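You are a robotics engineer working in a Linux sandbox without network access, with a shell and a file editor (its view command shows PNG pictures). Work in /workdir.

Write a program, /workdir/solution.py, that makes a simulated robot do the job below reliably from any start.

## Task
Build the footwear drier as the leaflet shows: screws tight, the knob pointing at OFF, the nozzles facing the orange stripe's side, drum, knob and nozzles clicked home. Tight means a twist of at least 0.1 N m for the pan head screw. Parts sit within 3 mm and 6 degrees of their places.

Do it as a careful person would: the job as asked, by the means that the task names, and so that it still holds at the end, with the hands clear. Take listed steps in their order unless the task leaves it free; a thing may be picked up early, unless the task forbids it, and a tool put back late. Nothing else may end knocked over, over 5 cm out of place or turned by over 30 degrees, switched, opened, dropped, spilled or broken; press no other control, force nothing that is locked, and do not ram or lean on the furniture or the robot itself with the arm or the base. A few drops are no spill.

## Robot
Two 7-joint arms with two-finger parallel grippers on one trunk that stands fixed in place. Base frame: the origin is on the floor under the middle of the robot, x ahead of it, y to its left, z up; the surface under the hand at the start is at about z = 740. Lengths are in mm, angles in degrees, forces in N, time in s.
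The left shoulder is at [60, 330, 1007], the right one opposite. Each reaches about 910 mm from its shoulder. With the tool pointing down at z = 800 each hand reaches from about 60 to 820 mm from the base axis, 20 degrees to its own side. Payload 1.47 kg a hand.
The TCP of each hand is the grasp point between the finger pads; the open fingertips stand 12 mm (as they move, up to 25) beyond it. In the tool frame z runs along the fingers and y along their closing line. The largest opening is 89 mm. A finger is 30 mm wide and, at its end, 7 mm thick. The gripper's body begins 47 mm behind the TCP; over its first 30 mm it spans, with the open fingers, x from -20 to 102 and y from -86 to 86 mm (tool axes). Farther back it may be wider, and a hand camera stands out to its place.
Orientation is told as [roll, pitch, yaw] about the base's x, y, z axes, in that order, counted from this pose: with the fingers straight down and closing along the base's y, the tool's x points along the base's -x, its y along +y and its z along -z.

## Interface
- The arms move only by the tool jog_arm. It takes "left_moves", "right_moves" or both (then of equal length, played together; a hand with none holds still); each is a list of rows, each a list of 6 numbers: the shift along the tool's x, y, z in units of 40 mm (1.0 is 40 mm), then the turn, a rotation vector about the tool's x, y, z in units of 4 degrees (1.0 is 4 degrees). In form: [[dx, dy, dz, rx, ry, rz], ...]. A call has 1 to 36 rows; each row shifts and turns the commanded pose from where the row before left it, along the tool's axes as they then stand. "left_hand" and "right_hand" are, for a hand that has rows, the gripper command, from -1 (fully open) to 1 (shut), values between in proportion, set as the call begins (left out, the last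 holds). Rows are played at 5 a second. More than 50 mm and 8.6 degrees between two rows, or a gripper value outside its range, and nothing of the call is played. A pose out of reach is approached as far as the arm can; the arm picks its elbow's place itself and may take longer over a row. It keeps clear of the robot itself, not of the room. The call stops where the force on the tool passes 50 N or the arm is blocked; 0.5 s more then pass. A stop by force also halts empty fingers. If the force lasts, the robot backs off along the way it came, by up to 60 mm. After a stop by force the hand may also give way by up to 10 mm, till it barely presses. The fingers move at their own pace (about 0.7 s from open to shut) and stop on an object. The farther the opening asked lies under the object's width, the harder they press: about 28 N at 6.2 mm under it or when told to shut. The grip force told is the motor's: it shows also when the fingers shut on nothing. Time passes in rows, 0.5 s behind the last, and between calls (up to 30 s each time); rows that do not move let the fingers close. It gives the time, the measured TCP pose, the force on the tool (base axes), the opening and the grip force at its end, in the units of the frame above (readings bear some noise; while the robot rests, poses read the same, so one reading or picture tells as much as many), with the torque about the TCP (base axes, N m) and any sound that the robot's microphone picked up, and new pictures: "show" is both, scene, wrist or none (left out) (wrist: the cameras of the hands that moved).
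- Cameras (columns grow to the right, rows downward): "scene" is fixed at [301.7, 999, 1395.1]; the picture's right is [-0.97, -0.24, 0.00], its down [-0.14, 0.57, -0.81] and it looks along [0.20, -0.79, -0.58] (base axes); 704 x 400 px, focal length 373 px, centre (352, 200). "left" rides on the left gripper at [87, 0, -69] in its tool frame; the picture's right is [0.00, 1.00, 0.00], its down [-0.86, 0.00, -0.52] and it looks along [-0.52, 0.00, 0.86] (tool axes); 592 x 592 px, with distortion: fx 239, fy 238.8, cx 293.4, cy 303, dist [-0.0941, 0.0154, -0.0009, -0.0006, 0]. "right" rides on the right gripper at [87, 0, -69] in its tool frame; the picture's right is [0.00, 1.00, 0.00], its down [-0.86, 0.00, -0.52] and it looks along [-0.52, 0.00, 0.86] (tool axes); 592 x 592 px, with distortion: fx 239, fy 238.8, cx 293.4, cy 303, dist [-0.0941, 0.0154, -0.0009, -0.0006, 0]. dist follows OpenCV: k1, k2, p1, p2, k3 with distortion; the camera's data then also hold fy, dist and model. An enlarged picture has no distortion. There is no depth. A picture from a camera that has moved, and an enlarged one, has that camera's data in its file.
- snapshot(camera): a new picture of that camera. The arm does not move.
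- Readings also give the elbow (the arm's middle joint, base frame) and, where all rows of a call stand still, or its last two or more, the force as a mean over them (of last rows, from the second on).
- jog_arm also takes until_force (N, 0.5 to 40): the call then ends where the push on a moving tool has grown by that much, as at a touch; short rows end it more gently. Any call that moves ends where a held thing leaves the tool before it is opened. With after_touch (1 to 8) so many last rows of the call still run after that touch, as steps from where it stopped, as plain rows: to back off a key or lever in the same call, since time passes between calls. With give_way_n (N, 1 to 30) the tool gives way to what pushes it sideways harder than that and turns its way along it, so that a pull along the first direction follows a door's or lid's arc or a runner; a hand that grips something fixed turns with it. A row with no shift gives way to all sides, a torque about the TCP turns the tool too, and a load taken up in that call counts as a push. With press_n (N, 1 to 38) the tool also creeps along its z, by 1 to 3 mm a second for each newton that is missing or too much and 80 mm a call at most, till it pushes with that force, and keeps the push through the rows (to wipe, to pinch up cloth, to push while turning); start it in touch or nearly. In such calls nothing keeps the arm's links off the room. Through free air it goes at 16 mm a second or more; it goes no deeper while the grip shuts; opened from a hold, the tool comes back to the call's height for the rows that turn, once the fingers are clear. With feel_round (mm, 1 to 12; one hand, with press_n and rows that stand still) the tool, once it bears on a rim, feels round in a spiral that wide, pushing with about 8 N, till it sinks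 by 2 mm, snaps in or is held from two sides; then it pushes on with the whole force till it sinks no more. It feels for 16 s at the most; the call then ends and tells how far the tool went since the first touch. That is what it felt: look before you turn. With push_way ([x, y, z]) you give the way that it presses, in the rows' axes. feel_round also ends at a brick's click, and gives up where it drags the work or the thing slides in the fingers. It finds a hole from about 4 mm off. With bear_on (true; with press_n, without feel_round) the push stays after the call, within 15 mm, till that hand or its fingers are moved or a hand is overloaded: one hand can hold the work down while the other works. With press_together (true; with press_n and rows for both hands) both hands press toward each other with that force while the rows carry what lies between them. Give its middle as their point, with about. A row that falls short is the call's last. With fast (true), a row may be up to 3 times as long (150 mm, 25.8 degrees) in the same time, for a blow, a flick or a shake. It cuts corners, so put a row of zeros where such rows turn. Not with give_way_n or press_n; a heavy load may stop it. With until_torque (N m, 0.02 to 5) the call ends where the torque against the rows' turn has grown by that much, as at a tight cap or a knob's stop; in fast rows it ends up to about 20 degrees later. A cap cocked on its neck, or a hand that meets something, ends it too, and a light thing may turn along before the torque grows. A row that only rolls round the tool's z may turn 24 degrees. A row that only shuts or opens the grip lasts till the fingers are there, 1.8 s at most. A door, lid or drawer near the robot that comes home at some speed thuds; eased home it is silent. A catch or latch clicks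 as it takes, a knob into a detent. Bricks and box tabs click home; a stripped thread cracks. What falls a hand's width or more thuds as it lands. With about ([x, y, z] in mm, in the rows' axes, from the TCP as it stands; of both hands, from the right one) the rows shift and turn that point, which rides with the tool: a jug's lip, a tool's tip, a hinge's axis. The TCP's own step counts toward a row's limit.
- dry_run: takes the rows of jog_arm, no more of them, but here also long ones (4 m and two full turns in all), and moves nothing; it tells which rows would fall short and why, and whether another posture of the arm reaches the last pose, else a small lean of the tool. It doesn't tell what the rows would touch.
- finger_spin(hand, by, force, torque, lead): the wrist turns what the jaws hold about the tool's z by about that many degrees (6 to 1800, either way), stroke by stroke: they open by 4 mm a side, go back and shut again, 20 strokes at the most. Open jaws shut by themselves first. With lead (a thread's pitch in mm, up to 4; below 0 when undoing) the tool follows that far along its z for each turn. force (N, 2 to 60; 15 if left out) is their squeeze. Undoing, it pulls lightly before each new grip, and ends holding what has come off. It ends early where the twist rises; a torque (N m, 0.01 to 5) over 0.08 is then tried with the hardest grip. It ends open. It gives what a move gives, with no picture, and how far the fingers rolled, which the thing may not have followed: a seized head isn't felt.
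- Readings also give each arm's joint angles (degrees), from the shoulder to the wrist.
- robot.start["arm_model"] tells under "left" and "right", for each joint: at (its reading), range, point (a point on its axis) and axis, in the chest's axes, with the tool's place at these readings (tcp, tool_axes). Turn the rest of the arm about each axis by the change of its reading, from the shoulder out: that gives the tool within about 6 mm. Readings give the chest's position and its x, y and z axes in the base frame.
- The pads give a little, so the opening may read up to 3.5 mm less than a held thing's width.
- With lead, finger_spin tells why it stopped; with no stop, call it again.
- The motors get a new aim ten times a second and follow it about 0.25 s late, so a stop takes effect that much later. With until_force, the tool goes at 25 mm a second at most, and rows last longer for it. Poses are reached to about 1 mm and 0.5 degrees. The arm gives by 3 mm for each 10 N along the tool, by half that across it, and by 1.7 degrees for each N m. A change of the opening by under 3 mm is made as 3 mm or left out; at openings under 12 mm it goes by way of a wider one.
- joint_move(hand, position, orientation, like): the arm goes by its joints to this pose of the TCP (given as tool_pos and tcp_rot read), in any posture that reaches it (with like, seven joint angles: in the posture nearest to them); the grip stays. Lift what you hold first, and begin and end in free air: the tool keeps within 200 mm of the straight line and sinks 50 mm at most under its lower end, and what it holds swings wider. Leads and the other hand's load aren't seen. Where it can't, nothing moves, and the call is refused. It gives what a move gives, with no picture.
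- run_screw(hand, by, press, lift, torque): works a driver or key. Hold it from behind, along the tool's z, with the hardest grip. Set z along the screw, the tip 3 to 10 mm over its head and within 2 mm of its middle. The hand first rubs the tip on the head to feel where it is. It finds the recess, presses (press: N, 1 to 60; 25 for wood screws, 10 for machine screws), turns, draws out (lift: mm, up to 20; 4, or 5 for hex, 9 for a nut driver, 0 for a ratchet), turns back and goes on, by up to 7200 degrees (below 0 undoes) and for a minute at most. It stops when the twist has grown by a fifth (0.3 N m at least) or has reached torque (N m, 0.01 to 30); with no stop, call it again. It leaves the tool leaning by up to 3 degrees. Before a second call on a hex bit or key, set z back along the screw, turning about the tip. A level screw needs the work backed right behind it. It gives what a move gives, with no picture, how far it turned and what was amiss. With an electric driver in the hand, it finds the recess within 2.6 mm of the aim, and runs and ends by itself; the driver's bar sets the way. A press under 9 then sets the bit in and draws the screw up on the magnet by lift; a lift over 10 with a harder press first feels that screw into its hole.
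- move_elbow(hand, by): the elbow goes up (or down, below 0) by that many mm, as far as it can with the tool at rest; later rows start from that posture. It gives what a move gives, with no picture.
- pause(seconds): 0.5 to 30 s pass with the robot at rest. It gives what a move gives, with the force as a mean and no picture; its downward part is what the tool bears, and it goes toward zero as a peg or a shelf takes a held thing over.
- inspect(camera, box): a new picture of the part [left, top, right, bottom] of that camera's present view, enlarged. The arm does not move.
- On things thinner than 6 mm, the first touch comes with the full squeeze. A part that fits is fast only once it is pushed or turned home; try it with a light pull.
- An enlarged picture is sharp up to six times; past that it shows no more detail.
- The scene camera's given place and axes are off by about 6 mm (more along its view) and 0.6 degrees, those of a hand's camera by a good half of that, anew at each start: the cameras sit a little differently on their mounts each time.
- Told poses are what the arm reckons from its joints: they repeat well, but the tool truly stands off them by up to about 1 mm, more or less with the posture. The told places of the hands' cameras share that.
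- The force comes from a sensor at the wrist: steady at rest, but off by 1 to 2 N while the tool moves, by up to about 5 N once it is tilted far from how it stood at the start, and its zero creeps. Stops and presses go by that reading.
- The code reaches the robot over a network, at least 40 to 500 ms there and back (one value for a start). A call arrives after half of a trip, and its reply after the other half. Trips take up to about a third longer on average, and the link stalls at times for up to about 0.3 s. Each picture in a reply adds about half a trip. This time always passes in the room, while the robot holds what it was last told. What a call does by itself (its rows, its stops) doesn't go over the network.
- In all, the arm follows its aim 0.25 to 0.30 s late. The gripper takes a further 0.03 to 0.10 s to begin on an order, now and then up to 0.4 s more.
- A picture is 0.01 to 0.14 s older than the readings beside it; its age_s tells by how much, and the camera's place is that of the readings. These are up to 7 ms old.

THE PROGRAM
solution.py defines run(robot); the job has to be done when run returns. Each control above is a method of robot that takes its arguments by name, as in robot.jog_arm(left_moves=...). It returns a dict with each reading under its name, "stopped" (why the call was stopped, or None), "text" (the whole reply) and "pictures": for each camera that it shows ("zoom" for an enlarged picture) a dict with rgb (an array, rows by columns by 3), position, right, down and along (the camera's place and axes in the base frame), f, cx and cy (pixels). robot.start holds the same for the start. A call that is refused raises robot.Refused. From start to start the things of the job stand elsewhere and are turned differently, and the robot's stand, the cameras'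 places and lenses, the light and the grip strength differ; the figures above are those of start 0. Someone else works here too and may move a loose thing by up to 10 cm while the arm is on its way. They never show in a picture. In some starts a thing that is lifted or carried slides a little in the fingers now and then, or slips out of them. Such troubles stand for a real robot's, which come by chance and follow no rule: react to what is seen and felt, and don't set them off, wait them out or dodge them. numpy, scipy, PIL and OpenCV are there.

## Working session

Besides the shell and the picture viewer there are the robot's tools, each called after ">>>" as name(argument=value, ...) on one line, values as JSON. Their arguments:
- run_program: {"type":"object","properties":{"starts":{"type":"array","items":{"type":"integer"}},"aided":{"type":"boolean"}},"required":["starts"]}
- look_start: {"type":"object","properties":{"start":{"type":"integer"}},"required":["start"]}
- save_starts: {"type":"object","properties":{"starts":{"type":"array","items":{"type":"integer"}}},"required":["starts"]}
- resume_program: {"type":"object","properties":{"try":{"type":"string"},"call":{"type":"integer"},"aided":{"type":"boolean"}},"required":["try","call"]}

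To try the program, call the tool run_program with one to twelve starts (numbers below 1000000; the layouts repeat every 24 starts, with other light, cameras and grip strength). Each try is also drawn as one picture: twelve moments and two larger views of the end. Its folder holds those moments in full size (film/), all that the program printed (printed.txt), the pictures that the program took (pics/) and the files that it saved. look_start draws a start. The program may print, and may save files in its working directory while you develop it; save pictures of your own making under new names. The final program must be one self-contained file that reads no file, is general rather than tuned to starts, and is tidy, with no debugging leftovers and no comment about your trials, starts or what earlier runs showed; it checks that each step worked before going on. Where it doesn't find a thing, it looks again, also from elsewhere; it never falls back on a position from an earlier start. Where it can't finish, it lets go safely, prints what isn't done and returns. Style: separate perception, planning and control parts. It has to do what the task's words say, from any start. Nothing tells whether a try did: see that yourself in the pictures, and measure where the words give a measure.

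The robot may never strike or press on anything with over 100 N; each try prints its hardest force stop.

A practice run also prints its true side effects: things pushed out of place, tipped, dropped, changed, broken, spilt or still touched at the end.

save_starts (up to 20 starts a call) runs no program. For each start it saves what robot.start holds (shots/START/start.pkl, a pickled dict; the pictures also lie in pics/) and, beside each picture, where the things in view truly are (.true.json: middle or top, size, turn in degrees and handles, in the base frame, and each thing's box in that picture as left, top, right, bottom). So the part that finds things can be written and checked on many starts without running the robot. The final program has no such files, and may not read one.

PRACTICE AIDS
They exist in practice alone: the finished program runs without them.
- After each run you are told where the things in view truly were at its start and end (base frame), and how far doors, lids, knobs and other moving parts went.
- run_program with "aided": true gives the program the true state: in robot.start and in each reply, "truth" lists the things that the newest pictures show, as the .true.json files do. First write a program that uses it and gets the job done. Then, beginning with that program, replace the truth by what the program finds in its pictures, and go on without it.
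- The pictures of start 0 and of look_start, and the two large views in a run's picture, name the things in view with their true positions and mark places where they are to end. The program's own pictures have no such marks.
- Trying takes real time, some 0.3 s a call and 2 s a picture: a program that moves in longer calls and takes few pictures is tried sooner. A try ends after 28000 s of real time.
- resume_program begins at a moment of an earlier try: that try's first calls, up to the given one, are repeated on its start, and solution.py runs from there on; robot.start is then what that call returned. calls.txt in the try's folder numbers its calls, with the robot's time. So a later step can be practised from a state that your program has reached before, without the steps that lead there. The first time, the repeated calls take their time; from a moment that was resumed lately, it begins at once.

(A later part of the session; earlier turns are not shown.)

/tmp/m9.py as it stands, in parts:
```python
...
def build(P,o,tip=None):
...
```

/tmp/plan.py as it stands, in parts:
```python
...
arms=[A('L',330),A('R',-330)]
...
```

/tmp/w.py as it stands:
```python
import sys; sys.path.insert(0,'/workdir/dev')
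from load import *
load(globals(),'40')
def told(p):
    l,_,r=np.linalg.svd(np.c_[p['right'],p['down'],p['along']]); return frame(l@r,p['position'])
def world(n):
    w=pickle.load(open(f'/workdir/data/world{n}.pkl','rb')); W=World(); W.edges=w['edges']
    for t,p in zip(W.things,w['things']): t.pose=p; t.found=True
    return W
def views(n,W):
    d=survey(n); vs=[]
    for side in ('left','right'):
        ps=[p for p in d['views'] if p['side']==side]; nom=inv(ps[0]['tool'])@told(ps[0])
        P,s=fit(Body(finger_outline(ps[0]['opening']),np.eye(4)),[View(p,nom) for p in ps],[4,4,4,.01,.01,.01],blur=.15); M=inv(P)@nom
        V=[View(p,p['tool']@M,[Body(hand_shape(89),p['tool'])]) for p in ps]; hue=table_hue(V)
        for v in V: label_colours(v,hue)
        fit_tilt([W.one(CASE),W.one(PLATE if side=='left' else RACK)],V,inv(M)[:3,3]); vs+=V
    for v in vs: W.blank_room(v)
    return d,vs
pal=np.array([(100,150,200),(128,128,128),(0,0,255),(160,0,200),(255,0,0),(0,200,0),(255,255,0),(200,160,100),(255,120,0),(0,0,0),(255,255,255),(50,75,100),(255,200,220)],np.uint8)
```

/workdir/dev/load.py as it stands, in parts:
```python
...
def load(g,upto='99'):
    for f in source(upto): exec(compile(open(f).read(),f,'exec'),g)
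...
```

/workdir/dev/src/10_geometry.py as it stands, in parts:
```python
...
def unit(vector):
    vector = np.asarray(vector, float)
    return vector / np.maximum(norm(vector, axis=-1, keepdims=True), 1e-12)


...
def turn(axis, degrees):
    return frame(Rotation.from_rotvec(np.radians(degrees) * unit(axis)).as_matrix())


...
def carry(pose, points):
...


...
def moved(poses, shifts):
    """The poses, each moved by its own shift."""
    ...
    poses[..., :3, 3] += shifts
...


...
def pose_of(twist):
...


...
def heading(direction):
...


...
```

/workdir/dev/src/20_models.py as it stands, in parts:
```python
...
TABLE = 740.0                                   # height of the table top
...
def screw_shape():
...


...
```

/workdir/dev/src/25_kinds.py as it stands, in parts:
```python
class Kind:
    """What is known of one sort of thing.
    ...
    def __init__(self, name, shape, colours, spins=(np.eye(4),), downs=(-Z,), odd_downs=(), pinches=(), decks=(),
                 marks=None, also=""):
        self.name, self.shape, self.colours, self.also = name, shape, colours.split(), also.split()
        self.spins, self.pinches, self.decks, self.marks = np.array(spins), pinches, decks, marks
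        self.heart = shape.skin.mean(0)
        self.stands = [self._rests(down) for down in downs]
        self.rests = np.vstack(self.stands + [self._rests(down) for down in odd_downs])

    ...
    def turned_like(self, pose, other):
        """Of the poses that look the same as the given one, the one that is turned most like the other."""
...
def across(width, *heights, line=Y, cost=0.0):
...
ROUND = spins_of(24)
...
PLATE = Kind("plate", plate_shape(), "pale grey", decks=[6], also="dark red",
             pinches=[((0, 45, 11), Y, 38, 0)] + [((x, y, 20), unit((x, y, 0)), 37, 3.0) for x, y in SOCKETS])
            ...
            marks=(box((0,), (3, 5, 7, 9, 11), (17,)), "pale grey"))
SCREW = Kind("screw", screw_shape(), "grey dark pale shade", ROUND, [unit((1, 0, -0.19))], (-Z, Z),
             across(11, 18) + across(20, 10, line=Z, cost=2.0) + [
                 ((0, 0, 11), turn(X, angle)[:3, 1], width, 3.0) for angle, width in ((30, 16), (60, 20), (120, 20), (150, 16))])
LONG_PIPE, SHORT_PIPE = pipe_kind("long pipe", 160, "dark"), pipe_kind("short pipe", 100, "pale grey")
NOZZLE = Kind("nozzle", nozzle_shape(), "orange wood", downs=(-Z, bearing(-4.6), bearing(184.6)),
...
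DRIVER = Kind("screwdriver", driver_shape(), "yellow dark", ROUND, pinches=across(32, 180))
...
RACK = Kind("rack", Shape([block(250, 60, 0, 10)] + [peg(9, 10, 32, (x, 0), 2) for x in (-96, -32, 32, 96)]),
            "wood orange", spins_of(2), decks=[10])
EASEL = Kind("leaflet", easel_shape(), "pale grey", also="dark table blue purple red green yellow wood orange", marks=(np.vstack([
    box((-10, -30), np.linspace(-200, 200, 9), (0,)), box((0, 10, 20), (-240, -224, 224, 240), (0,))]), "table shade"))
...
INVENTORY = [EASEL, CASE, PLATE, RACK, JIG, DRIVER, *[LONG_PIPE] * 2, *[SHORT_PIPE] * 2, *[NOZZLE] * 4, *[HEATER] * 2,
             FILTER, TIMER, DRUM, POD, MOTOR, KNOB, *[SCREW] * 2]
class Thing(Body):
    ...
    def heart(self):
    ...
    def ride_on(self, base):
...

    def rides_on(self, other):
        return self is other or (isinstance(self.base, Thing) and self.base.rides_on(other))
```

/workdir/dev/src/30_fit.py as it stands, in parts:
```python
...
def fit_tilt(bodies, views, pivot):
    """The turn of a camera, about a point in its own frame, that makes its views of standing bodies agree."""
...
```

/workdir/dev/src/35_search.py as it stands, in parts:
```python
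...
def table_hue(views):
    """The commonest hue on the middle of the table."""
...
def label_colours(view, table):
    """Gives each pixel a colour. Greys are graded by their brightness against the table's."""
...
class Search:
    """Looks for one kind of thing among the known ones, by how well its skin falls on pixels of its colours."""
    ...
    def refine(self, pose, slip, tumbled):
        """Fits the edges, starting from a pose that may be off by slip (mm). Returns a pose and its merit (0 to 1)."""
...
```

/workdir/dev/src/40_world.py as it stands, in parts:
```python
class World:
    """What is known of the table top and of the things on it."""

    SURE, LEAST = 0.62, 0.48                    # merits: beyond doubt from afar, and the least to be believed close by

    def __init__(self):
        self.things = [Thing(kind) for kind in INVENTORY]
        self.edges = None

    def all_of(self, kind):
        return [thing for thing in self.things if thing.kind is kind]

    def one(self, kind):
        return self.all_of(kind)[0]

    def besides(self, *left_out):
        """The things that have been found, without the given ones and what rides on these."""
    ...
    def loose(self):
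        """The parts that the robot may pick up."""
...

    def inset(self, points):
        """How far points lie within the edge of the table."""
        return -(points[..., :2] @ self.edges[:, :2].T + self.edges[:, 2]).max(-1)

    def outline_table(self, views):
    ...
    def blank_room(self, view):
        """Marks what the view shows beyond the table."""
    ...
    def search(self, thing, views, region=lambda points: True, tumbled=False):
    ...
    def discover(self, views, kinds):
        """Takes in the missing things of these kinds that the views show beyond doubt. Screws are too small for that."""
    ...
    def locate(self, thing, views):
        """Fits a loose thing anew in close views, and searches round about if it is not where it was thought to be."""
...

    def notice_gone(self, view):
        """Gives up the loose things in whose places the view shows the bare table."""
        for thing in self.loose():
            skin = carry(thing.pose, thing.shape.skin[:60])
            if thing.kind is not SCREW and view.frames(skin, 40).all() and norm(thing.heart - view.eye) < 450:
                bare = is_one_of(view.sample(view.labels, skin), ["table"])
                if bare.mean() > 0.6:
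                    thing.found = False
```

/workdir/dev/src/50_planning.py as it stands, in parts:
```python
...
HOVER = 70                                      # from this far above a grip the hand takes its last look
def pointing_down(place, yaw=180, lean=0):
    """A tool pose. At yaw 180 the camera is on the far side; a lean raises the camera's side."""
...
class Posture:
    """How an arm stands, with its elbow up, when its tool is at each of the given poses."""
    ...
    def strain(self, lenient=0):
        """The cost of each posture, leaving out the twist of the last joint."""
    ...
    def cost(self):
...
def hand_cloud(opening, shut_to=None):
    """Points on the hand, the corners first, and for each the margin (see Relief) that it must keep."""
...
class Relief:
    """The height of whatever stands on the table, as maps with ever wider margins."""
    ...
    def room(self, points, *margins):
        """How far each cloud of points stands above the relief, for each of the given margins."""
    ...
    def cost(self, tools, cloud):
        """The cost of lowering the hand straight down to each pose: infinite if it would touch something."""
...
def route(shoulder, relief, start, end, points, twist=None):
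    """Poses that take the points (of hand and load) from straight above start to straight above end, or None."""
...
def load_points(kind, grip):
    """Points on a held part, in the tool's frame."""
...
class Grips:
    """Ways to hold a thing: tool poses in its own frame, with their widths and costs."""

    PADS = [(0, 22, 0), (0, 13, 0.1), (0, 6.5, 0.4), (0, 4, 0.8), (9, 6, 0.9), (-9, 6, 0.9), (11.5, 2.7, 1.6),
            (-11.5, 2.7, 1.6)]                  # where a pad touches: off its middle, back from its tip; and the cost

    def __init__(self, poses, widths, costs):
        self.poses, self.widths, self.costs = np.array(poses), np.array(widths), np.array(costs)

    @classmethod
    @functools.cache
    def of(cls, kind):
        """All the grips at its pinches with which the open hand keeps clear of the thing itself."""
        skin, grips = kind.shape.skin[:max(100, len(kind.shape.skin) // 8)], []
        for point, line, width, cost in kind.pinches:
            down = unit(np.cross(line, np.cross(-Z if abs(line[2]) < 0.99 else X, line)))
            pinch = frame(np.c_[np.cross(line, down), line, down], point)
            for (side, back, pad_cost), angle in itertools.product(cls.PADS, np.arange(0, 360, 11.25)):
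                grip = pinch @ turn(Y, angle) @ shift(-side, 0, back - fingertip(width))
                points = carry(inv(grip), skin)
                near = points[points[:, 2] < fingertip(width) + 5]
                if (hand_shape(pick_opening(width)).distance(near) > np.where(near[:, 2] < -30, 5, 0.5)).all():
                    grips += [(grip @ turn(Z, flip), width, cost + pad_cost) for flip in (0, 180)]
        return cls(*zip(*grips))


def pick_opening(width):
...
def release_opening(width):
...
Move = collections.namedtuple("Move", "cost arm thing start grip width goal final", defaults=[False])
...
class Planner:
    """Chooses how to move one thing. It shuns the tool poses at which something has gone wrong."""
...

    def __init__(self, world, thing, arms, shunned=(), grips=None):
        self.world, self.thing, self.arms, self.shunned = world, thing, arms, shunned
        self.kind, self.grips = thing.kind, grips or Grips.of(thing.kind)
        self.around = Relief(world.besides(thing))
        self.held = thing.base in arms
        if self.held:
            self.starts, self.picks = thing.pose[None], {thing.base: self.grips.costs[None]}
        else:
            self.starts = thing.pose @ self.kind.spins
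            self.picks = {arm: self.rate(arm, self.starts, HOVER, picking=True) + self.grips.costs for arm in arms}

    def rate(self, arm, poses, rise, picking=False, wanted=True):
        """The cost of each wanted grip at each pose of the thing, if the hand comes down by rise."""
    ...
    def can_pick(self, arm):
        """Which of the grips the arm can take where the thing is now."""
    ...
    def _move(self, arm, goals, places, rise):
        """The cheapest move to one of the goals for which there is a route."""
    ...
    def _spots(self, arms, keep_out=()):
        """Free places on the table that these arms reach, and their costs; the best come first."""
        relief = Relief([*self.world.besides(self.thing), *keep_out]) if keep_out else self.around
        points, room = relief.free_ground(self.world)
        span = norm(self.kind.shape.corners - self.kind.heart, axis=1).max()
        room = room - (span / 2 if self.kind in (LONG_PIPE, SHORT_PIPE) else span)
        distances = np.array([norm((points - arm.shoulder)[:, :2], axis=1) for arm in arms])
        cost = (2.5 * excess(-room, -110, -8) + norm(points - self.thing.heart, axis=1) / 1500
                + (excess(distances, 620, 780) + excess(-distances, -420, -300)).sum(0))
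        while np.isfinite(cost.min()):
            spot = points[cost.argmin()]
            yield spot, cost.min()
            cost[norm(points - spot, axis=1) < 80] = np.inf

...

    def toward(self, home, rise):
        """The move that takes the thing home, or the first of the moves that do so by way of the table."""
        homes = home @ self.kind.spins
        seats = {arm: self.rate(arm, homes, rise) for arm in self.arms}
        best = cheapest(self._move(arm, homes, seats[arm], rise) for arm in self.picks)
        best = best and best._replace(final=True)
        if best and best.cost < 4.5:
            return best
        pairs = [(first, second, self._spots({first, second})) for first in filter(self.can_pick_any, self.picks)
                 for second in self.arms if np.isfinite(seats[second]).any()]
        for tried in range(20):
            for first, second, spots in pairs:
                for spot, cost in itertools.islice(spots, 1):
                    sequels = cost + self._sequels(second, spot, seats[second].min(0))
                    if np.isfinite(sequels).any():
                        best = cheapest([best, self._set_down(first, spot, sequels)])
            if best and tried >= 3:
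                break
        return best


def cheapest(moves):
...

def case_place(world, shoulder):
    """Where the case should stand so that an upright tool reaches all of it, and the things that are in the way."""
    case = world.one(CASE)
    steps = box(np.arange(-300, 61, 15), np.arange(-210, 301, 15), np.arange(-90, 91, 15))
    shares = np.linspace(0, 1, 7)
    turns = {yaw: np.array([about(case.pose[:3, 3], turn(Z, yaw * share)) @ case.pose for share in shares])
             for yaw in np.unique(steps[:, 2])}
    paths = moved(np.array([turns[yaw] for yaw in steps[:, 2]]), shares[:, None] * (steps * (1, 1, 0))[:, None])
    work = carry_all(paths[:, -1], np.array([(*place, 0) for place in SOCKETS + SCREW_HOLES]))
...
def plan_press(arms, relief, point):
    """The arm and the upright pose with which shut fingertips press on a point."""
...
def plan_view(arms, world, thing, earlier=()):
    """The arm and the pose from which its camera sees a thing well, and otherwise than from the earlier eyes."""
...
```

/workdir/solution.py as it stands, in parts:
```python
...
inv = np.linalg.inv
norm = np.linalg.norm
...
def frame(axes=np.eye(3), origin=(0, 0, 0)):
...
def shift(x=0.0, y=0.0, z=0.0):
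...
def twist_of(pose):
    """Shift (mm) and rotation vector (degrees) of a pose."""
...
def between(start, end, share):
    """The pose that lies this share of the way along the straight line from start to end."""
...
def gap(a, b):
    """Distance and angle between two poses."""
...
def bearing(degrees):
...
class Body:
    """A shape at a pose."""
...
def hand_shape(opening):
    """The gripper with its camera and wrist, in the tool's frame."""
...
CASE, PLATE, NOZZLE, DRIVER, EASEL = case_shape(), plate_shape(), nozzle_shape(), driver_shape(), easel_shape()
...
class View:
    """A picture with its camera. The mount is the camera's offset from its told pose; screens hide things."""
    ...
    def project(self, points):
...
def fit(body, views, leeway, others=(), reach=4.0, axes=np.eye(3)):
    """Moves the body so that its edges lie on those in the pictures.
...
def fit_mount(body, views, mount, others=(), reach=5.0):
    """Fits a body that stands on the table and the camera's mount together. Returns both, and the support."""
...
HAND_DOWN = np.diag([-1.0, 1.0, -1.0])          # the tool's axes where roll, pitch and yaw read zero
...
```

```bash
cd /workdir && cat > dev/src/60_control.py <<'E'


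# ======================================================================================================
# CONTROL
# ======================================================================================================

class Trouble(Exception):
    """Something has not gone as planned."""


class Arm:
    """One arm with its gripper and its camera."""

    ROW_UNITS, MOST_ROWS, WIDEST = np.array([40, 40, 40, 4, 4, 4]), 36, 88.8

    def __init__(self, robot, side):
        self.robot, self.side = robot, side
        self.shoulder = np.add(robot.start["chest position"], robot.start["arm_model"][side]["point"][0])
        self.load, self.parked, self.snapped, self.table_hue = None, False, False, None
        self._read(robot.start)
        self.aim, self.readings = self.pose, 1          # the commanded pose, as judged from so many readings
        picture = robot.start["pictures"][side]
        left, _, right = np.linalg.svd(np.c_[picture["right"], picture["down"], picture["along"]])
        self.mount = inv(self.pose) @ frame(left @ right, picture["position"])

    def _read(self, reply):
        place, angles, self.opening, self.elbow, joints = (
            reply[f"{self.side}_{name}"] for name in ("tool_pos", "tcp_rot", "opening", "elbow", "joint angles"))
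        self.pose = frame(Rotation.from_euler("xyz", angles, degrees=True).as_matrix() @ HAND_DOWN, place)
        self.twist = joints[6] * np.sign(self.shoulder[1])
        self.snapped |= "snap" in str(reply.get("heard"))
        return reply

    def _call(self, name, **arguments):
        try:
            return getattr(self.robot, name)(**arguments)
        except self.robot.Refused as refusal:
            raise Trouble(f"{name} was refused: {refusal}") from None

    def _rows(self, poses, stride):
        rows, at = [], self.aim
        for pose in poses:
            distance, angle = gap(at, pose)
            count = max(1, int(np.ceil(max(distance / stride, angle / min(stride, 6)))))
            stops = [between(at, pose, step / count) for step in range(count + 1)]
            rows += [twist_of(inv(a) @ b) / self.ROW_UNITS for a, b in zip(stops, stops[1:])]
            at = pose
        return rows

    def _jog(self, poses=(), stride=30, still=0, opening=None, **options):
        """Plays rows through the poses and then some that stand still. Returns why it was stopped, if it was."""
        rows = np.round(self._rows(poses, stride) + [np.zeros(6)] * still, 5)
        if opening is not None:
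            options[f"{self.side}_hand"] = float(np.clip(1 - 2 * opening / self.WIDEST, -1, 1))
        for part in np.array_split(rows, np.ceil(len(rows) / self.MOST_ROWS)):
            stopped = self._read(self._call("jog_arm", **{f"{self.side}_moves": part.tolist()}, **options))["stopped"]
            if stopped:
                break
        aim = poses[-1] if len(poses) else self.aim
        distance, angle = gap(aim, self.pose)
        if stopped or "press_n" in options or distance > 2 or angle > 1:
            self.aim, self.readings = self.pose, 1
        elif len(poses):
            self.readings = min(self.readings + 1, 5)
            self.aim = between(aim, self.pose, 1 / self.readings)
        if self.load is not None and self.is_empty() and opening is None:
            raise Trouble(f"the {self.load.kind.name} slipped out of the fingers")
        return stopped

    def is_empty(self):
        return self.opening < 1.5 and self.load.kind is not CASE

    def move(self, *poses, stride=30, opening=None):
        """Goes through the poses in free air, and makes sure of the last."""
        for path in (poses, poses[-1:], poses[-1:]):
            stopped = self._jog(path, stride, opening=opening)
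            distance, angle = gap(self.pose, poses[-1])
            if stopped or distance > 25:
                break
            if distance < 1.5 and angle < 1:
                return
        raise Trouble(f"the {self.side} arm fell {distance:.0f} mm short: {stopped or 'out of reach'}")

    def rise(self, height, stride=30):
        self.move(shift(z=height) @ self.aim, stride=stride)

    def touch(self, pose, force, stride):
        """Goes toward the pose until it meets with a force. Returns whether it did."""
        return bool(self._jog([pose], stride, until_force=force))

    def press(self, force, seconds):
        """Bears straight down, giving way to the sides."""
        self._jog(still=round(5 * seconds), press_n=force, push_way=np.round(-self.pose[2, :3], 4).tolist(),
                  give_way_n=1 if force < 8 else 2)

    def ease(self):
        """Takes the force off after pressing."""
        self.press(1.5, 2)

    def set_opening(self, opening):
        self._jog(still=1 if opening == 0 else 3, opening=opening)

    def pause(self):
        self._read(self._call("pause", seconds=0.5))

    def raise_elbow(self):
        """Brings the elbow back up, where it has sunk."""
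        sunk = Posture(self.shoulder, self.pose[None]).elbow[0, 2] - self.elbow[2]
        if sunk > 15:
            self._read(self._call("move_elbow", hand=self.side, by=float(sunk)))

    def run_screw(self, torque):
        """Turns the screw under the held screwdriver. Returns whether the twist has grown, and how far it turned."""
        reply = self._read(self._call("run_screw", hand=self.side, by=3600, press=10, lift=4, torque=torque))
        self.aim, self.readings = self.pose, 1
        return "grown" in str(reply["stopped"]), reply.get("turned") or 0

    def look(self):
        """The whole picture of the hand's camera, once the arm is at rest."""
        self.pause()
        picture = self._call("snapshot", camera=self.side)["pictures"][self.side]
        return View(picture, self.pose @ self.mount, [Body(hand_shape(round(self.opening)), self.pose)])

    def enlarge(self, view, points):
        """The part of the present view that shows the points, enlarged; none if that is most of the view."""
        pixels = view.project(points)
        low, high = pixels.min(0) - 12, pixels.max(0) + 12
        half = max((high - low).max() / 2, view.size[0] / 12 + 1)
        if half > view.size[0] / 3:
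            return []
        middle = np.clip((low + high) / 2, half, np.array(view.size) - 1 - half)
        picture = self._call("inspect", camera=self.side, box=np.r_[middle - half, middle + half].astype(int).tolist())
        return [View(picture["pictures"]["zoom"], view.pose, view.screens)]
E
cat > dev/build.sh <<'E'
#!/bin/bash
# build.sh [extra files]: concatenates the sources (and development hooks) into solution.py
cd /workdir; cat dev/src/*.py "$@" > solution.py; python3 -m py_compile solution.py && wc -l solution.py
E
chmod +x dev/build.sh
cat > /tmp/exp1.py <<'E'
def r1(x,n=1): return np.round(np.asarray(x,float),n).tolist()
def run(robot):
    f=open('log.txt','w'); L=Arm(robot,'left'); R=Arm(robot,'right'); rel=Relief([],1000); pts=hand_cloud(88)[0][::3]
    last={}
    rd=L._read
    def read(r): last.update(r); return rd(r)
    L._read=read
    def go(A,T):
        p=route(A.shoulder,rel,A.pose,T,pts,A.twist); A.move(*p,T)
    go(R,pointing_down((320,-460,1100))); go(L,pointing_down((400,480,1100)))
    way=bearing(75)
    for d in (400,500,620):
        place=L.shoulder*(1,1,0)+d*way+770*Z
        up=pointing_down(place,255)
        go(L,shift(z=300)@up); L.move(up); L.raise_elbow()
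        for az in (0,15,30,50,75):
            out=[]
            try:
                L.move(pointing_down(place,255-az))
                for lean in (22,34,45,56):
                    T=pointing_down(place,255-az,lean); s=L._jog([T],still=1); P=Posture(L.shoulder,T[None])
                    out.append('%d: e%.0f/%.1f j%s m(%d %d %d) sw%d'%(lean,*gap(L.pose,T),[int(x) for x in last['left_joint angles'][4:]],P.roll[0],P.bend[0],P.twist[0],norm(P.elbow[0]-L.elbow)))
                    if s: out.append(s[:40]); break
                L.move(shift(z=70)@T); L.move(pointing_down(place+70*Z,255-az),up); out.append('back '+str([int(x) for x in last['left_joint angles'][4:]])); L.raise_elbow()
            except Trouble as t: out.append(str(t)); L._jog([up])
            print(d,az,' | '.join(out),file=f,flush=True)
E
dev/build.sh /tmp/exp1.py
```

```text
1593 solution.py
```

>>> run_program(starts=[0])

```text
start 0: the program crashed; ended at 96 s after 47 calls; force stops 0; side effects: none; picture: runs/027_start0/film.png
truly, at the start (base frame, mm): drier case middle [693.0, 137.0, 769.0], turned 93.0 degrees; blower motor middle [554.0, 74.0, 755.0], turned -84.0 degrees; clockwork timer middle [407.0, 290.0, 771.0], turned 99.0 degrees; air filter middle [451.0, 46.0, 760.0], turned -29.0 degrees; heater block middle [532.0, 156.0, 760.0], turned 17.0 degrees; heater block middle [416.0, -130.0, 760.0], turned -77.0 degrees; socket plate middle [650.0, 458.0, 755.0], turned 179.0 degrees; scent pod middle [502.0, 382.0, 752.0], turned -112.0 degrees; long pipe middle [722.0, -224.0, 830.0], turned -88.0 degrees; long pipe middle [720.0, -160.0, 830.0], turned -88.0 degrees; short pipe middle [700.0, -347.0, 790.0], turned 9.0 degrees; short pipe middle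 [480.0, 195.0, 790.0], turned 31.0 degrees; blower drum middle [403.0, 202.0, 748.0], turned -160.0 degrees; pan head screw middle [512.0, 646.0, 744.0], turned 103.0 degrees; pan head screw middle [464.0, 589.0, 744.0], turned -103.0 degrees; timer knob middle [565.0, 260.0, 748.0], turned 122.0 degrees
truly, at the end (base frame, mm): drier case middle [693.0, 137.0, 769.0], turned 93.0 degrees; blower motor middle [554.0, 74.0, 755.0], turned -84.0 degrees; clockwork timer middle [407.0, 290.0, 771.0], turned 99.0 degrees; air filter middle [451.0, 46.0, 760.0], turned -29.0 degrees; heater block middle [532.0, 156.0, 760.0], turned 17.0 degrees; heater block middle [416.0, -130.0, 760.0], turned -77.0 degrees; socket plate middle [650.0, 458.0, 755.0], turned 179.0 degrees; scent pod middle [502.0, 382.0, 752.0], turned -112.0 degrees; long pipe middle [722.0, -224.0, 830.0], turned -88.0 degrees; long pipe middle [720.0, -160.0, 830.0], turned -88.0 degrees; short pipe middle [700.0, -347.0, 790.0], turned 9.0 degrees; short pipe middle [480.0, 195.0, 790.0], turned 31.0 degrees; blower drum middle [403.0, 202.0, 748.0], turned -160.0 degrees; pan head screw middle [512.0, 646.0, 744.0], turned 103.0 degrees; pan head screw middle [464.0, 589.0, 744.0], turned -103.0 degrees; timer knob middle [565.0, 260.0, 748.0], turned 122.0 degrees
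Traceback (most recent call last):
  File "solution.py", line 1582, in run
    go(L,shift(z=300)@up); L.move(up); L.raise_elbow()
    ~~^^^^^^^^^^^^^^^^^^^
  File "solution.py", line 1576, in go
    p=route(A.shoulder,rel,A.pose,T,pts,A.twist); A.move(*p,T)
                                                  ~~~~~~^^^^^^
  File "solution.py", line 1516, in move
    raise Trouble(f"the {self.side} arm fell {distance:.0f} mm short: {stopped or 'out of reach'}")
<run_path>.Trouble: the left arm fell 17 mm short: out of reach
```

```bash
cd /workdir && cat runs/027_start0/log.txt; cat > /tmp/dbg.py <<'E'
exec(open('/tmp/plan.py').read().split('for n in map')[0])
for d in (400,500,620):
    T=pointing_down(np.array([60,330,1070])+d*bearing(75),255)[None]; P=Posture(arms[0].shoulder,T); print(d,P.stretch,P.bend,P.cost())
E
python3 /tmp/dbg.py
```

```text
400 0 22: e0/0.4 j[24, -10, -19] m(0 10 180) sw37 | 34: e0/0.3 j[12, -35, -12] m(180 7 180) sw41 | 45: e1/0.1 j[7, -60, -13] m(180 24 -180) sw122 | 56: e1/0.2 j[1, -82, -14] m(180 44 180) sw192 | back [11, 27, -7]
400 15 22: e1/0.2 j[86, 1, -91] m(24 10 -160) sw31 | 34: e1/0.2 j[138, 11, -148] m(130 10 -162) sw11 | 45: e1/0.1 j[149, 27, -163] m(150 26 -167) sw8 | 56: e1/0.3 j[152, 45, -170] m(152 45 -173) sw12 | back [-2, 26, 1]
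400 30 22: e0/0.4 j[65, 2, -92] m(53 11 -126) sw41 | 34: e1/0.1 j[116, 8, -148] m(107 17 -147) sw51 | 45: e1/0.2 j[125, 24, -163] m(123 31 -158) sw42 | 56: e1/0.3 j[127, 39, -174] m(126 47 -167) sw51 | back [64, 52, -44]
400 50 22: e0/0.1 j[98, 78, -119] m(59 19 -113) sw303 | 34: e1/6.7 j[129, 121, -107] m(83 28 -138) sw479 | 45: e2/14.6 j[134, 124, -106] m(93 39 -152) sw491 | 56: e6/14.6 j[152, 128, -104] m(96 52 -161) sw500 | the left arm fell 67 mm short: out of reach
400 75 22: e1/12.2 j[90, 89, -134] m(45 31 -122) sw366 | 34: e2/23.8 j[92, 92, -134] m(58 40 -139) sw385 | 45: e3/34.2 j[91, 89, -134] m(64 51 -149) sw385 | 56: e3/44.8 j[91, 89, -134] m(67 62 -156) sw398 | the left arm fell 69 mm short: out of reach
400 [448.41498637] [79.45574069] [2.65046223e-18]
500 [525.23899322] [80.76972723] [0.]
620 [626.12778249] [92.94855412] [1.08482368]
```

```bash
cd /workdir && python3 - <<'E'
def edit(p,*pairs):
    s=open(p).read()
    for a,b in pairs:
        assert s.count(a)==1,(s.count(a),a); s=s.replace(a,b)
    open(p,'w').write(s)
edit('dev/src/25_kinds.py',
('''SCREW = Kind("screw", screw_shape(), "grey dark pale shade", ROUND, [unit((1, 0, -0.19))], (-Z, Z),
             across(11, 18) + across(20, 10, line=Z, cost=2.0) + [
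                 ((0, 0, 11), turn(X, angle)[:3, 1], width, 3.0) for angle, width in ((30, 16), (60, 20), (120, 20), (150, 16))])
''','''SCREW_DOWN = unit((1, 0, -0.19))                # a screw lies on the rims of its head and of its tip
SCREW = Kind("screw", screw_shape(), "grey dark pale shade", ROUND, [SCREW_DOWN], (-Z, Z), across(11, 18) + [
    ((-0.8, 0, 11), turn(SCREW_DOWN, skew)[:3, 1], width, 3.0)
    for skew, width in ((30, 16), (60, 20), (90, 20), (120, 20), (150, 16))])
'''),
('''LONG_PIPE, SHORT_PIPE = pipe_kind''','''PIPES = LONG_PIPE, SHORT_PIPE = pipe_kind'''),
('''        self.heart = shape.skin.mean(0)
''','''        self.heart, self.height = shape.skin.mean(0), shape.corners[:, 2].max()
'''),
('''    def rides_on(self, other):''','''    def corners(self):
        return carry(self.pose, self.shape.corners)

    def rides_on(self, other):'''))
edit('dev/src/40_world.py',
('''    def inset(self, points):''','''    def missing(self):
        """The things that the job needs and whose places are not known."""
        return [thing for thing in self.things if not thing.found and thing.kind not in (EASEL, RACK)]

    def lose(self, thing):
        """Notes that a thing has fallen, and is to be sought under where it was."""
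        thing.ride_on(None)
        thing.pose, thing.found = shift(*thing.heart[:2], TABLE) @ thing.kind.rests[0], False

    def inset(self, points):'''),
('''    def notice_gone(self, view):''','''    def refit(self, thing, views):
        """Fits a thing anew, and first all that it stands on. Returns whether the lowest of them was seen."""
        others = [other for other in self.besides() if other is not thing]
        if thing.base is None:
            thing.pose = moved(thing.pose, (TABLE - thing.pose[2, 3]) * Z)
            pose, support = fit(thing, views, (2, 2, 0.5, 0.02, 0.02, 1), others)
            if support < self.FAINT:
                self.locate(thing, views)
            else:
                thing.pose = pose
            return thing.found
        seen = self.refit(thing.base, views)
        lean = 1.0 if thing.kind in (*PIPES, DRIVER) else 0.02
        spin = 1.0 if len(thing.kind.spins) == 1 else 0.02
        thing.pose = fit(thing, views, (0.4, 0.4, 0.3, lean, lean, spin), others, pivot=thing.pose[:3, 3])[0]
        return seen

    def refit_held(self, thing, views):
        """Fits a thing in the hand. It sits much as it was gripped, unless it has slid down or swung in the fingers."""
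        hand, others = thing.base, self.besides(thing)
        line, skin = hand.pose[:3, 1], carry(thing.local, thing.shape.skin)
        pinched = skin[np.argsort(np.maximum(np.abs(skin[:, 0]) - 15, np.abs(skin[:, 2] - 6) - 19).clip(0)
                                  - 0.1 * np.abs(skin[:, 1]))[:10]]
        pivot, fits = carry(hand.pose, pinched.mean(0) * (1, 0, 1)), []
        for way, leeway in ((thing.heart - views[0].eye, (1, 0.4, 0.2, 1, 1, 1)), (-Z, (1.5, 0.4, 5, 1, 6, 1))):
            side = unit(np.cross(line, way))
            fits.append(fit(thing, views, leeway, others, np.c_[side, line, np.cross(side, line)], pivot))
        firm, slid = fits
        thing.pose, support = slid if slid[1] > firm[1] + 0.06 else firm
        return support > self.FAINT

    def measure(self, thing, views):
        """Fits a part that has been put in its seat, but may stand high or askew there. Returns whether it was seen."""
        if not self.refit(thing.base, views):
            return False
        spin = 3.0 if len(thing.kind.spins) == 1 else 0.02
        thing.pose, support = fit(thing, views, (0.5, 0.5, 2.5, 1.5, 1.5, spin), self.besides(thing), pivot=thing.pose[:3, 3])
        return support > self.FAINT

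    def notice_gone(self, view):'''),
('''close by

''','''close by
    FAINT = 0.3                                 # with less support than this, a fit has not found its thing

'''))
edit('dev/src/50_planning.py',
('''(0, 4, 0.8), (9, 6, 0.9), (-9, 6, 0.9), (11.5, 2.7, 1.6),
            (-11.5, 2.7, 1.6)]                  # where''','''(0, 4, 0.8), (9, 6, 0.9), (-9, 6, 0.9), (11.5, 2.7, 1.6),
            (-11.5, 2.7, 1.6)]                  # where'''),
('''    def __init__(self, world, thing, arms, shunned=(), grips=None):
        self.world, self.thing, self.arms, self.shunned = world, thing, arms, shunned
        self.kind, self.grips = thing.kind, grips or Grips.of(thing.kind)
        self.around = Relief(world.besides(thing))
        self.held = thing.base in arms
        if self.held:
            self.starts, self.picks = thing.pose[None], {thing.base: self.grips.costs[None]}
        else:
            self.starts = thing.pose @ self.kind.spins
''','''    def __init__(self, world, thing, arms, shunned=(), grips=None, ignored=()):
        self.world, self.thing, self.arms, self.shunned = world, thing, arms, shunned
        self.kind, self.around = thing.kind, Relief(world.besides(thing, *ignored))
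        if thing.base in arms:
            self.grips = Grips([inv(thing.local)], [thing.base.opening], [0])
            self.starts, self.picks = thing.pose[None], {thing.base: np.zeros((1, 1))}
        else:
            sunk = -self.around.room(thing.corners()[None], 0)[0][0]
            self.grips = grips or Grips.of(self.kind)
            self.starts = shift(z=sunk if 0 < sunk < 1.5 else 0) @ thing.pose @ self.kind.spins
'''),
('self.kind in (LONG_PIPE, SHORT_PIPE)','self.kind in PIPES'),
('''    def toward(self, home, rise):
        """The move that takes the thing home, or the first of the moves that do so by way of the table."""
        homes = home @ self.kind.spins
        seats = {arm: self.rate(arm, homes, rise) for arm in self.arms}
        best = cheapest(self._move(arm, homes, seats[arm], rise) for arm in self.picks)
        best = best and best._replace(final=True)
        if best and best.cost < 4.5:
            return best
''','''    def anyhow(self):
        """A move that lowers the held thing onto a free place, turned just as it is."""
        arm, thing = self.thing.base, self.thing
        lowest = min(thing.corners()[:, 2].min(), carry(arm.pose, hand_cloud(round(arm.opening))[0])[:, 2].min())
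        for spot, cost in self._spots([arm]):
            goal = shift(*(spot - (*thing.heart[:2], lowest))) @ thing.pose
            return Move(cost, arm, thing, thing.pose, inv(thing.local), arm.opening, goal)
        return None

    def direct(self, home, rise):
        """The move that takes the thing home with one grip."""
        homes = home @ self.kind.spins
        best = cheapest(self._move(arm, homes, self.rate(arm, homes, rise, wanted=self.can_pick(arm)), rise)
                        for arm in self.picks)
        return best and best._replace(final=True)

    def toward(self, home, rise):
        """The move that takes the thing home, or the first of the moves that do so by way of the table."""
        best = self.direct(home, rise)
        if best and best.cost < 4.5:
            return best
        seats = {arm: self.rate(arm, home @ self.kind.spins, rise) for arm in self.arms}
'''),
('''def case_place(world, shoulder):''','''def plan_clearing(world, thing, arms, shunned, home, rise):
    """A move that takes away one of the loose things which keep this one from being brought home."""
    near = sorted((other for other in world.loose() if other is not thing),
                  key=lambda other: min(norm((other.heart - place)[:2]) for place in (thing.heart, home[:3, 3]))
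                  - other.heart[2])
    for count in range(1, min(len(near), 8) + 1):
        wanted = Planner(world, thing, arms, shunned, ignored=near[:count]).toward(home, rise)
        if wanted:
            hands = [Body(hand_shape(88), pose @ wanted.grip) for pose in (wanted.start, wanted.goal)]
            moves = (Planner(world, other, arms, shunned).aside(hands) for other in reversed(near[:count]))
            return next(filter(None, moves), None)
    return None


def case_place(world, shoulder):'''))
edit('dev/src/60_control.py',
('''        """Brings the elbow back up, where it has sunk."""
        sunk = Posture(self.shoulder, self.pose[None]).elbow[0, 2] - self.elbow[2]
        if sunk > 15:
            self._read(self._call("move_elbow", hand=self.side, by=float(sunk)))
''','''        """Brings the elbow back up, where it has sunk. Returns whether the arm then stands as planned."""
        planned = Posture(self.shoulder, self.pose[None]).elbow[0]
        if planned[2] - self.elbow[2] > 15:
            self._read(self._call("move_elbow", hand=self.side, by=float(planned[2] - self.elbow[2])))
        return norm(planned - self.elbow) < 150

    def unwind(self, pose):
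        """Goes up, and then by the joints to an upright pose, with the elbow up and the wrist untwisted."""
        hanging = 0 if self.load is None else self.pose[2, 3] - self.load.corners()[:, 2].min()
        self._jog([shift(z=max(0, pose[2, 3] + hanging - self.pose[2, 3])) @ self.pose])
        like = [-np.sign(self.shoulder[1]) * heading(pose[:3, 3] - self.shoulder), -25, 0, 120, 0, 80, 0]
        angles = Rotation.from_matrix(pose[:3, :3] @ HAND_DOWN).as_euler("xyz", degrees=True)
        self._read(self._call("joint_move", hand=self.side, position=(pose[:3, 3] + hanging * Z).tolist(),
                              orientation=angles.tolist(), like=like))
        self.aim, self.readings = self.pose, 1
'''),
('''        self._read(robot.start)
''','''        self.parking = pointing_down((*self.shoulder[:2] + (260, 130 * np.sign(self.shoulder[1])), TABLE + 360))
        self._read(robot.start)
'''))
E
cat > dev/src/65_skills.py <<'E'


class Seat:
    """The place of a part on a base (a thing, or the part in another seat). Heights count from that place.

    entry   the height at which the part meets the seat's rim
    loose   the height at which it comes to rest, before it is clicked or screwed home
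    let_go  the height at which the fingers leave it to drop in, if they cannot follow it down
    """

    def __init__(self, kind, base, place, entry, loose=0.0, let_go=None):
        self.kind, self._base, self.place = kind, base, place
        self.entry, self.loose, self.let_go = entry, loose, let_go
        self.thing, self.clicked = None, False

    @property
    def base(self):
        return self._base.thing if isinstance(self._base, Seat) else self._base

    @property
    def home(self):
        return self.base.pose @ self.place

    @property
    def lowest(self):
        return self.loose if self.let_go is None else self.let_go

    @property
    def target(self):
        """The pose to which the hand brings the part."""
        return self.home @ shift(z=self.lowest)

    @property
    def rise(self):
        """How far above the target the hand takes its last look."""
        return self.entry - self.lowest + 22


class Hands:
    """The skills of the two arms: looking for things, taking them, and putting them in place."""

    SURVEY = {"left": ((380, 700), (620, 580), (400, 420), (660, 300), (400, 130), (620, 60)),
              "right": ((400, -60), (640, -130), (640, -350), (400, -330))}
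    PECKS = [(0, 0), (1, 0), (-1, 0), (0, 1), (0, -1), (2, 0), (-2, 0), (1, 1), (-1, -1), (1, -1), (-1, 1), (3, 0), (-3, 0)]

    def __init__(self, robot, world):
        self.world, self.arms = world, [Arm(robot, "left"), Arm(robot, "right")]
        self.shunned = []                               # tool poses at which something has gone wrong

    def planner(self, thing, **options):
        return Planner(self.world, thing, self.arms, self.shunned, **options)

    # ---- Travelling ----

    def _route(self, arm, goal, opening):
        points = [hand_cloud(round(width))[0][::3] for width in (arm.opening, opening) if width is not None]
        if arm.load is not None:
            points.append(load_points(arm.load.kind, inv(arm.load.local)))
        unseen = max((thing.kind.height for thing in self.world.missing()), default=0)
        relief = Relief(self.world.besides(arm.load), TABLE + unseen)
        return route(arm.shoulder, relief, arm.aim, goal, np.vstack(points), arm.twist)

    def _follow(self, arm, poses, goal, opening):
        if opening is not None and abs(opening - arm.opening) > 2:
            arm.move(poses[0])
        arm.move(*poses, opening=opening)
        arm.raise_elbow()
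        arm.move(goal)

    def park(self, arm):
        if not arm.parked:
            poses = self._route(arm, arm.parking, None)
            if poses is not None:
                self._follow(arm, poses, arm.parking, None)
            if poses is None or not arm.raise_elbow():
                arm.unwind(arm.parking)
            arm.parked = True

    def travel(self, arm, goal, opening=None):
        """Takes the hand over all things to the goal. The other arm makes room first."""
        for other in self.arms:
            if other is not arm:
                self.park(other)
        poses = self._route(arm, goal, opening)
        if poses is None:
            self.park(arm)
            poses = self._route(arm, goal, opening)
        if poses is None:
            raise Trouble(f"the {arm.side} hand has no way to its goal")
        arm.parked = False
        self._follow(arm, poses, goal, opening)

    # ---- Looking ----

    def look(self, arm, *clouds):
        """The hand's view, and enlarged views of the clouds of points."""
        view = arm.look()
        label_colours(view, arm.table_hue)
        self.world.blank_room(view)
        self.world.notice_gone(view)
        return [view] + [enlarged for points in clouds for enlarged in arm.enlarge(view, points)]

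    def survey(self, offset=(0, 0), yaw=180):
        """Views of the whole table, for each arm."""
        views = {arm: [] for arm in self.arms}
        for arm in self.arms:
            for place in self.SURVEY[arm.side]:
                pose = pointing_down((*np.add(place, offset), TABLE + 320), yaw, 28)
                if np.isfinite(Posture(arm.shoulder, pose[None]).strain(lenient=1)[0]):
                    self.travel(arm, pose, Arm.WIDEST)
                    views[arm].append(arm.look())
        return views

    def first_survey(self):
        """Surveys the table, and learns from it how each camera sits and what colour it gives the table."""
        world, by_arm = self.world, self.survey()
        for arm, views in by_arm.items():
            arm.mount = fit_mount(views, arm.mount, arm.opening)
            arm.table_hue = table_hue(views)
            for view in views:
                label_colours(view, arm.table_hue)
        everything = sum(by_arm.values(), [])
        world.outline_table(everything)
        world.discover(everything, (EASEL, CASE, PLATE, RACK))
        for (arm, views), kinds in zip(by_arm.items(), ((CASE, PLATE), (CASE, RACK))):
            bodies = [thing for thing in world.besides() if thing.kind in kinds]
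            if bodies:
                arm.mount = arm.mount @ fit_tilt(bodies, views, inv(arm.mount)[:3, 3])
        for view in everything:
            world.blank_room(view)
        for thing in world.besides():
            thing.pose = Search(thing.kind, everything, world.besides(thing)).refine(thing.pose, 2.0, False)[0]
        return everything

    def later_survey(self, offset, yaw):
        by_arm = self.survey(offset, yaw)
        for arm, views in by_arm.items():
            for view in views:
                label_colours(view, arm.table_hue)
                self.world.blank_room(view)
                self.world.notice_gone(view)
        return sum(by_arm.values(), [])

    def examine(self, thing):
        """Looks closely at where a thing is thought to be, from two sides if need be."""
        views = []
        for _ in range(2):
            arm, tool = plan_view(self.arms, self.world, thing, [view.eye for view in views])
            if arm is None:
                break
            self.travel(arm, tool, Arm.WIDEST)
            views += self.look(arm, thing.corners())
            if self.world.locate(thing, views) > World.SURE:
                break

    def track_down(self, views):
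        """Takes in what the views show of the missing things, and examines the likely places of the rest."""
        self.world.discover(views, INVENTORY)
        refuted = collections.defaultdict(list)
        for thing in self.world.missing():
            places = refuted[thing.kind]
            for attempt in range(6 if thing.kind is SCREW else 3):
                thing.pose, merit = self.world.search(
                    thing, views, lambda points: np.all([norm((points - place)[:, :2], axis=1) > 15 for place in places], axis=0),
                    tumbled=attempt == 2)
                if merit > 0:
                    place = thing.heart
                    self.examine(thing)
                    if thing.found:
                        break
                    places.append(place)

    def find_missing(self):
        """Looks for each missing thing where it was last, and then all over the table from new sides."""
        for thing in self.world.missing():
            if thing.local is not None and thing.pose[2, 3] > TABLE - 10:
                self.examine(thing)
        for offset, yaw in (((0, 0), 180), ((-30, 90), 150), ((20, -90), 210)):
            if self.world.missing():
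                self.track_down(self.later_survey(offset, yaw))
        if self.world.missing():
            raise Hopeless(f"the {self.world.missing()[0].kind.name} cannot be found")

    # ---- Taking and putting ----

    def grasp(self, move):
        """Takes hold of a thing. Returns False, without doing so, if it is not where the move expects it."""
        arm, thing = move.arm, move.thing
        self.shunned.append(move.start @ move.grip)
        self.travel(arm, shift(z=HOVER) @ move.start @ move.grip, pick_opening(move.width))
        (self.world.locate if thing.base is None else self.world.refit)(thing, self.look(arm, thing.corners()))
        start = thing.kind.turned_like(thing.pose, move.start)
        if not thing.found or norm(carry(start, thing.kind.heart) - carry(move.start, thing.kind.heart)) > 4 or gap(start, move.start)[1] > 5:
            self.shunned.pop()
            return False
        tool = start @ move.grip
        self._descend(arm, thing, tool)
        arm.set_opening(0)
        if not -4.5 < arm.opening - move.width < 3 and not (thing.kind is SCREW and 4 < arm.opening < move.width):
            found = arm.opening
            arm.set_opening(pick_opening(move.width))
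            raise Trouble(f"the fingers shut to {found:.0f} mm on the {thing.kind.name}")
        error = twist_of(inv(tool) @ arm.pose) * (1, 0, 1, 0, 1, 0)         # the pads settle the rest
        thing.base, thing.local, arm.load = arm, inv(move.grip @ pose_of(error)), thing
        self.shunned.pop()
        return True

    def _descend(self, arm, thing, tool):
        """Lowers the open hand round a thing. Where the fingertips must all but touch the ground, it feels for it."""
        clearance = carry(tool, hand_cloud(round(arm.opening))[0])[:, 2].min() - thing.corners()[:, 2].min()
        arm.move(shift(z=HOVER - 10) @ tool)
        if clearance < 2 and thing.base is None:
            arm.touch(shift(z=4) @ tool, 8, 5)
            if arm.touch(shift(z=-clearance - 2.5) @ tool, 3, 0.5) and gap(arm.pose, tool)[0] < 3 + clearance:
                tool = shift(z=arm.pose[2, 3] + clearance - tool[2, 3]) @ tool
            arm.touch(tool, 8, 2)
        else:
            arm.touch(tool, 8, 5)
        if gap(arm.pose, tool)[0] > 3:
            raise Trouble(f"the hand met something on its way down to the {thing.kind.name}")

    def release(self, arm, base=None):
        """Opens the fingers a little and lifts them clear."""
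        thing, opening = arm.load, release_opening(arm.opening + 2)
        thing.ride_on(base)
        arm.load = None
        arm.set_opening(opening)
        arm.rise(10, stride=5)
        arm.rise(HOVER - 10)

    def deliver(self, move, seat=None):
        """Carries the held thing to the move's goal, or wherever it can go if it has slid. Returns whether it is seated."""
        arm, thing = move.arm, move.thing
        for _ in range(4):
            self.travel(arm, shift(z=seat.rise if move.final else HOVER) @ move.goal @ move.grip)
            near = thing.corners() if not move.final else carry(thing.pose, thing.kind.mouth)
            views = self.look(arm, *([near] if not move.final else [np.vstack([near, near - seat.rise * Z])]))
            self.world.refit_held(thing, views)
            if move.final and not self.world.refit(seat.base, views):
                raise Trouble(f"the {seat.base.kind.name} is not where it was")
            goal = thing.kind.turned_like(seat.target, move.goal) if move.final else move.goal
            slide, swung = gap(thing.local, inv(move.grip))
            if slide < 3 + 0.02 * thing.shape.radius and swung < 4 and gap(goal, move.goal)[0] < 8:
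                break
            planner = self.planner(thing)
            move = move.final and planner.direct(seat.target, seat.rise) or planner.aside()
            if move is None:
                raise Trouble(f"the {thing.kind.name} sits badly in the fingers")
        if move.final:
            self.insert(arm, seat, goal)
        else:
            self.set_down(arm, move.goal)
        return move.final

    def set_down(self, arm, goal):
        tool = goal @ inv(arm.load.local)
        arm.move(shift(z=25) @ tool)
        if not arm.touch(shift(z=4) @ tool, 6, 3):
            arm.touch(shift(z=-4) @ tool, 3, 0.7)
        self.release(arm)

    def insert(self, arm, seat, goal):
        """Lowers the held part into its seat, trying round about if it lands on the rim, and checks that it is in."""
        thing, delicate = arm.load, seat.let_go is not None
        tool, spacing = goal @ inv(thing.local), 1.0 if delicate else 1.8
        sight = unit((thing.heart - carry(arm.pose, arm.mount[:3, 3])) * (1, 1, 0))
        self.shunned.append(tool)

        def height():
            return (inv(seat.home) @ thing.pose)[2, 3]

        arm.snapped, start = False, seat.entry + 15
        for along, across_ in self.PECKS:
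            aside = shift(*spacing * (along * sight + across_ * np.cross(Z, sight)), ) @ tool
            arm.move(shift(z=start - seat.lowest) @ aside, stride=10)
            if delicate:
                arm.touch(shift(z=seat.entry + 3 - seat.lowest) @ aside, 3, 2)
                arm.touch(aside, 2, 0.5)
            else:
                arm.touch(shift(z=-1) @ aside, 4, 1.5)
                arm.press(6, 2.5)
            if height() < seat.entry - 2.3:
                break
            start = height() + 4
            arm.rise(4 if delicate else 6, stride=3)
        else:
            raise Trouble(f"the {thing.kind.name} does not go into its seat")
        if not delicate:
            if height() > seat.loose + 1:
                arm.press(14, 3)
            arm.ease()
            if height() > seat.loose + 3:
                raise Trouble(f"the {thing.kind.name} sticks {height():.0f} mm above its seat")
        seat.clicked = arm.snapped
        self.release(arm, seat.base)
        thing.local, seat.thing = seat.place @ shift(z=0 if seat.clicked else seat.loose), thing
        self.check(arm, seat, 0 if seat.clicked else seat.loose)
        self.shunned.pop()

    def check(self, arm, seat, height):
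        """Looks whether the part stands in its seat at this height, from elsewhere too if it does not seem to."""
        thing, views, expected = seat.thing, [], seat.thing.local
        for attempt in range(3):
            if attempt:
                arm, tool = plan_view(self.arms, self.world, thing, [view.eye for view in views])
                if arm is None:
                    break
                self.travel(arm, tool)
            thing.local = expected
            views += self.look(arm, thing.corners())
            seen, error = self.world.measure(thing, views), twist_of(inv(seat.place) @ thing.local)
            if seen and norm(error[:2]) < 2 and abs(error[2] - height) < 2.5 and norm(error[3:5]) < (12 if seat.let_go else 4):
                if not seat.loose:
                    thing.local = seat.place
                return
        seat.thing, thing.found = None, False
        thing.ride_on(None)
        raise Trouble(f"the {thing.kind.name} is not in its seat")

    def click(self, seat):
        """Presses a part home with the shut fingertips, ever harder till it clicks."""
        thing = seat.thing
        arm, tool = plan_press(self.arms, Relief(self.world.besides()), carry(thing.pose, thing.kind.height * Z))
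        if arm is None:
            raise Trouble(f"no hand can press on the {thing.kind.name}")
        self.travel(arm, shift(z=25) @ tool, 0)
        arm.snapped = False
        arm.move(shift(z=8) @ tool)
        arm.touch(shift(z=-8) @ tool, 3, 1.5)
        for force in (12, 22, 31, 38, 38):
            if not arm.snapped:
                arm.press(force, 2.5)
        arm.ease()
        arm.rise(10, stride=5)
        arm.rise(HOVER - 20)
        seat.clicked = arm.snapped
        if not seat.clicked:
            raise Trouble(f"the {thing.kind.name} has not clicked")
        thing.local = moved(thing.local, (seat.place - thing.local)[2, 3] * Z)
        self.check(arm, seat, 0)

    def straighten(self, seat):
        """Turns a seated part till it points the right way."""
        for _ in range(4):
            error = twist_of(inv(seat.thing.local) @ seat.place)[5]
            if abs(error) < 2.5:
                return
            move = self.planner(seat.thing).direct(seat.thing.pose @ turn(Z, error), 0)
            if move is None:
                break
            if self.grasp(move):
                arm, error = move.arm, twist_of(inv(seat.thing.pose) @ seat.home)[5]
                arm.move(seat.thing.pose @ turn(Z, error) @ inv(seat.thing.local), stride=2)
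                self.release(arm, seat.base)
                self.check(arm, seat, 0)
        raise Trouble(f"the {seat.kind.name} does not point the right way")

    def drag_case(self, move, path):
        """Draws the held case along the path, with its near edge a little off the table."""
        arm, grip = move.arm, inv(move.thing.local)
        arm.touch(shift(z=3) @ arm.aim, 30, 2)
        for pose in path[1:]:
            if arm.touch(shift(z=3) @ pose @ grip, 25, 5):
                break
        arm.touch(shift(z=-3) @ arm.aim, 10, 1)
        self.release(arm)
        level = shift(*move.thing.pose[:2, 3], TABLE) @ turn(Z, heading(move.thing.pose[:3, 0]))
        move.thing.pose = level
        self.examine(move.thing)

    def drive(self, arm, seat):
        """Sets the held screwdriver on a screw and turns it tight."""
        driver, screw = arm.load, seat.thing

        def over_head(height):
            tool = pointing_down((0, 0, 0), heading(-arm.aim[:3, 0]))
            return shift(*carry(screw.pose, screw.kind.height * Z) + height * Z - carry(tool, driver.local[:3, 3])) @ tool

        self.world.refit_held(driver, views := self.look(arm, np.vstack([screw.corners(), driver.pose[:3, 3] + 30 * Z])))
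        if not self.world.measure(screw, views):
            raise Trouble("the screw is not seen under the screwdriver")
        arm.move(over_head(15))
        arm.move(over_head(6), stride=5)
        for _ in range(8):
            stopped = arm.run_screw(self.TORQUE)
            if stopped:
                break
        arm.rise(8, stride=4)
        arm.rise(25)
        return "grown" in str(stopped)

    TORQUE = 0.25

    def free(self, arm):
        """Leaves the hand empty and clear of the work, whatever has happened."""
        arm.pause()
        thing = arm.load
        if thing is not None and arm.is_empty():
            arm.load = None
            self.world.lose(thing)
        elif thing is not None and (thing.kind is CASE or thing.kind is not DRIVER and self.world.is_seated(thing)):
            self.release(arm)
        elif thing is not None:
            planner = self.planner(thing)
            move = planner.aside() or planner.anyhow()
            self.travel(arm, shift(z=HOVER) @ move.goal @ move.grip)
            self.set_down(arm, move.goal)
E
```

```text
(no output)
```

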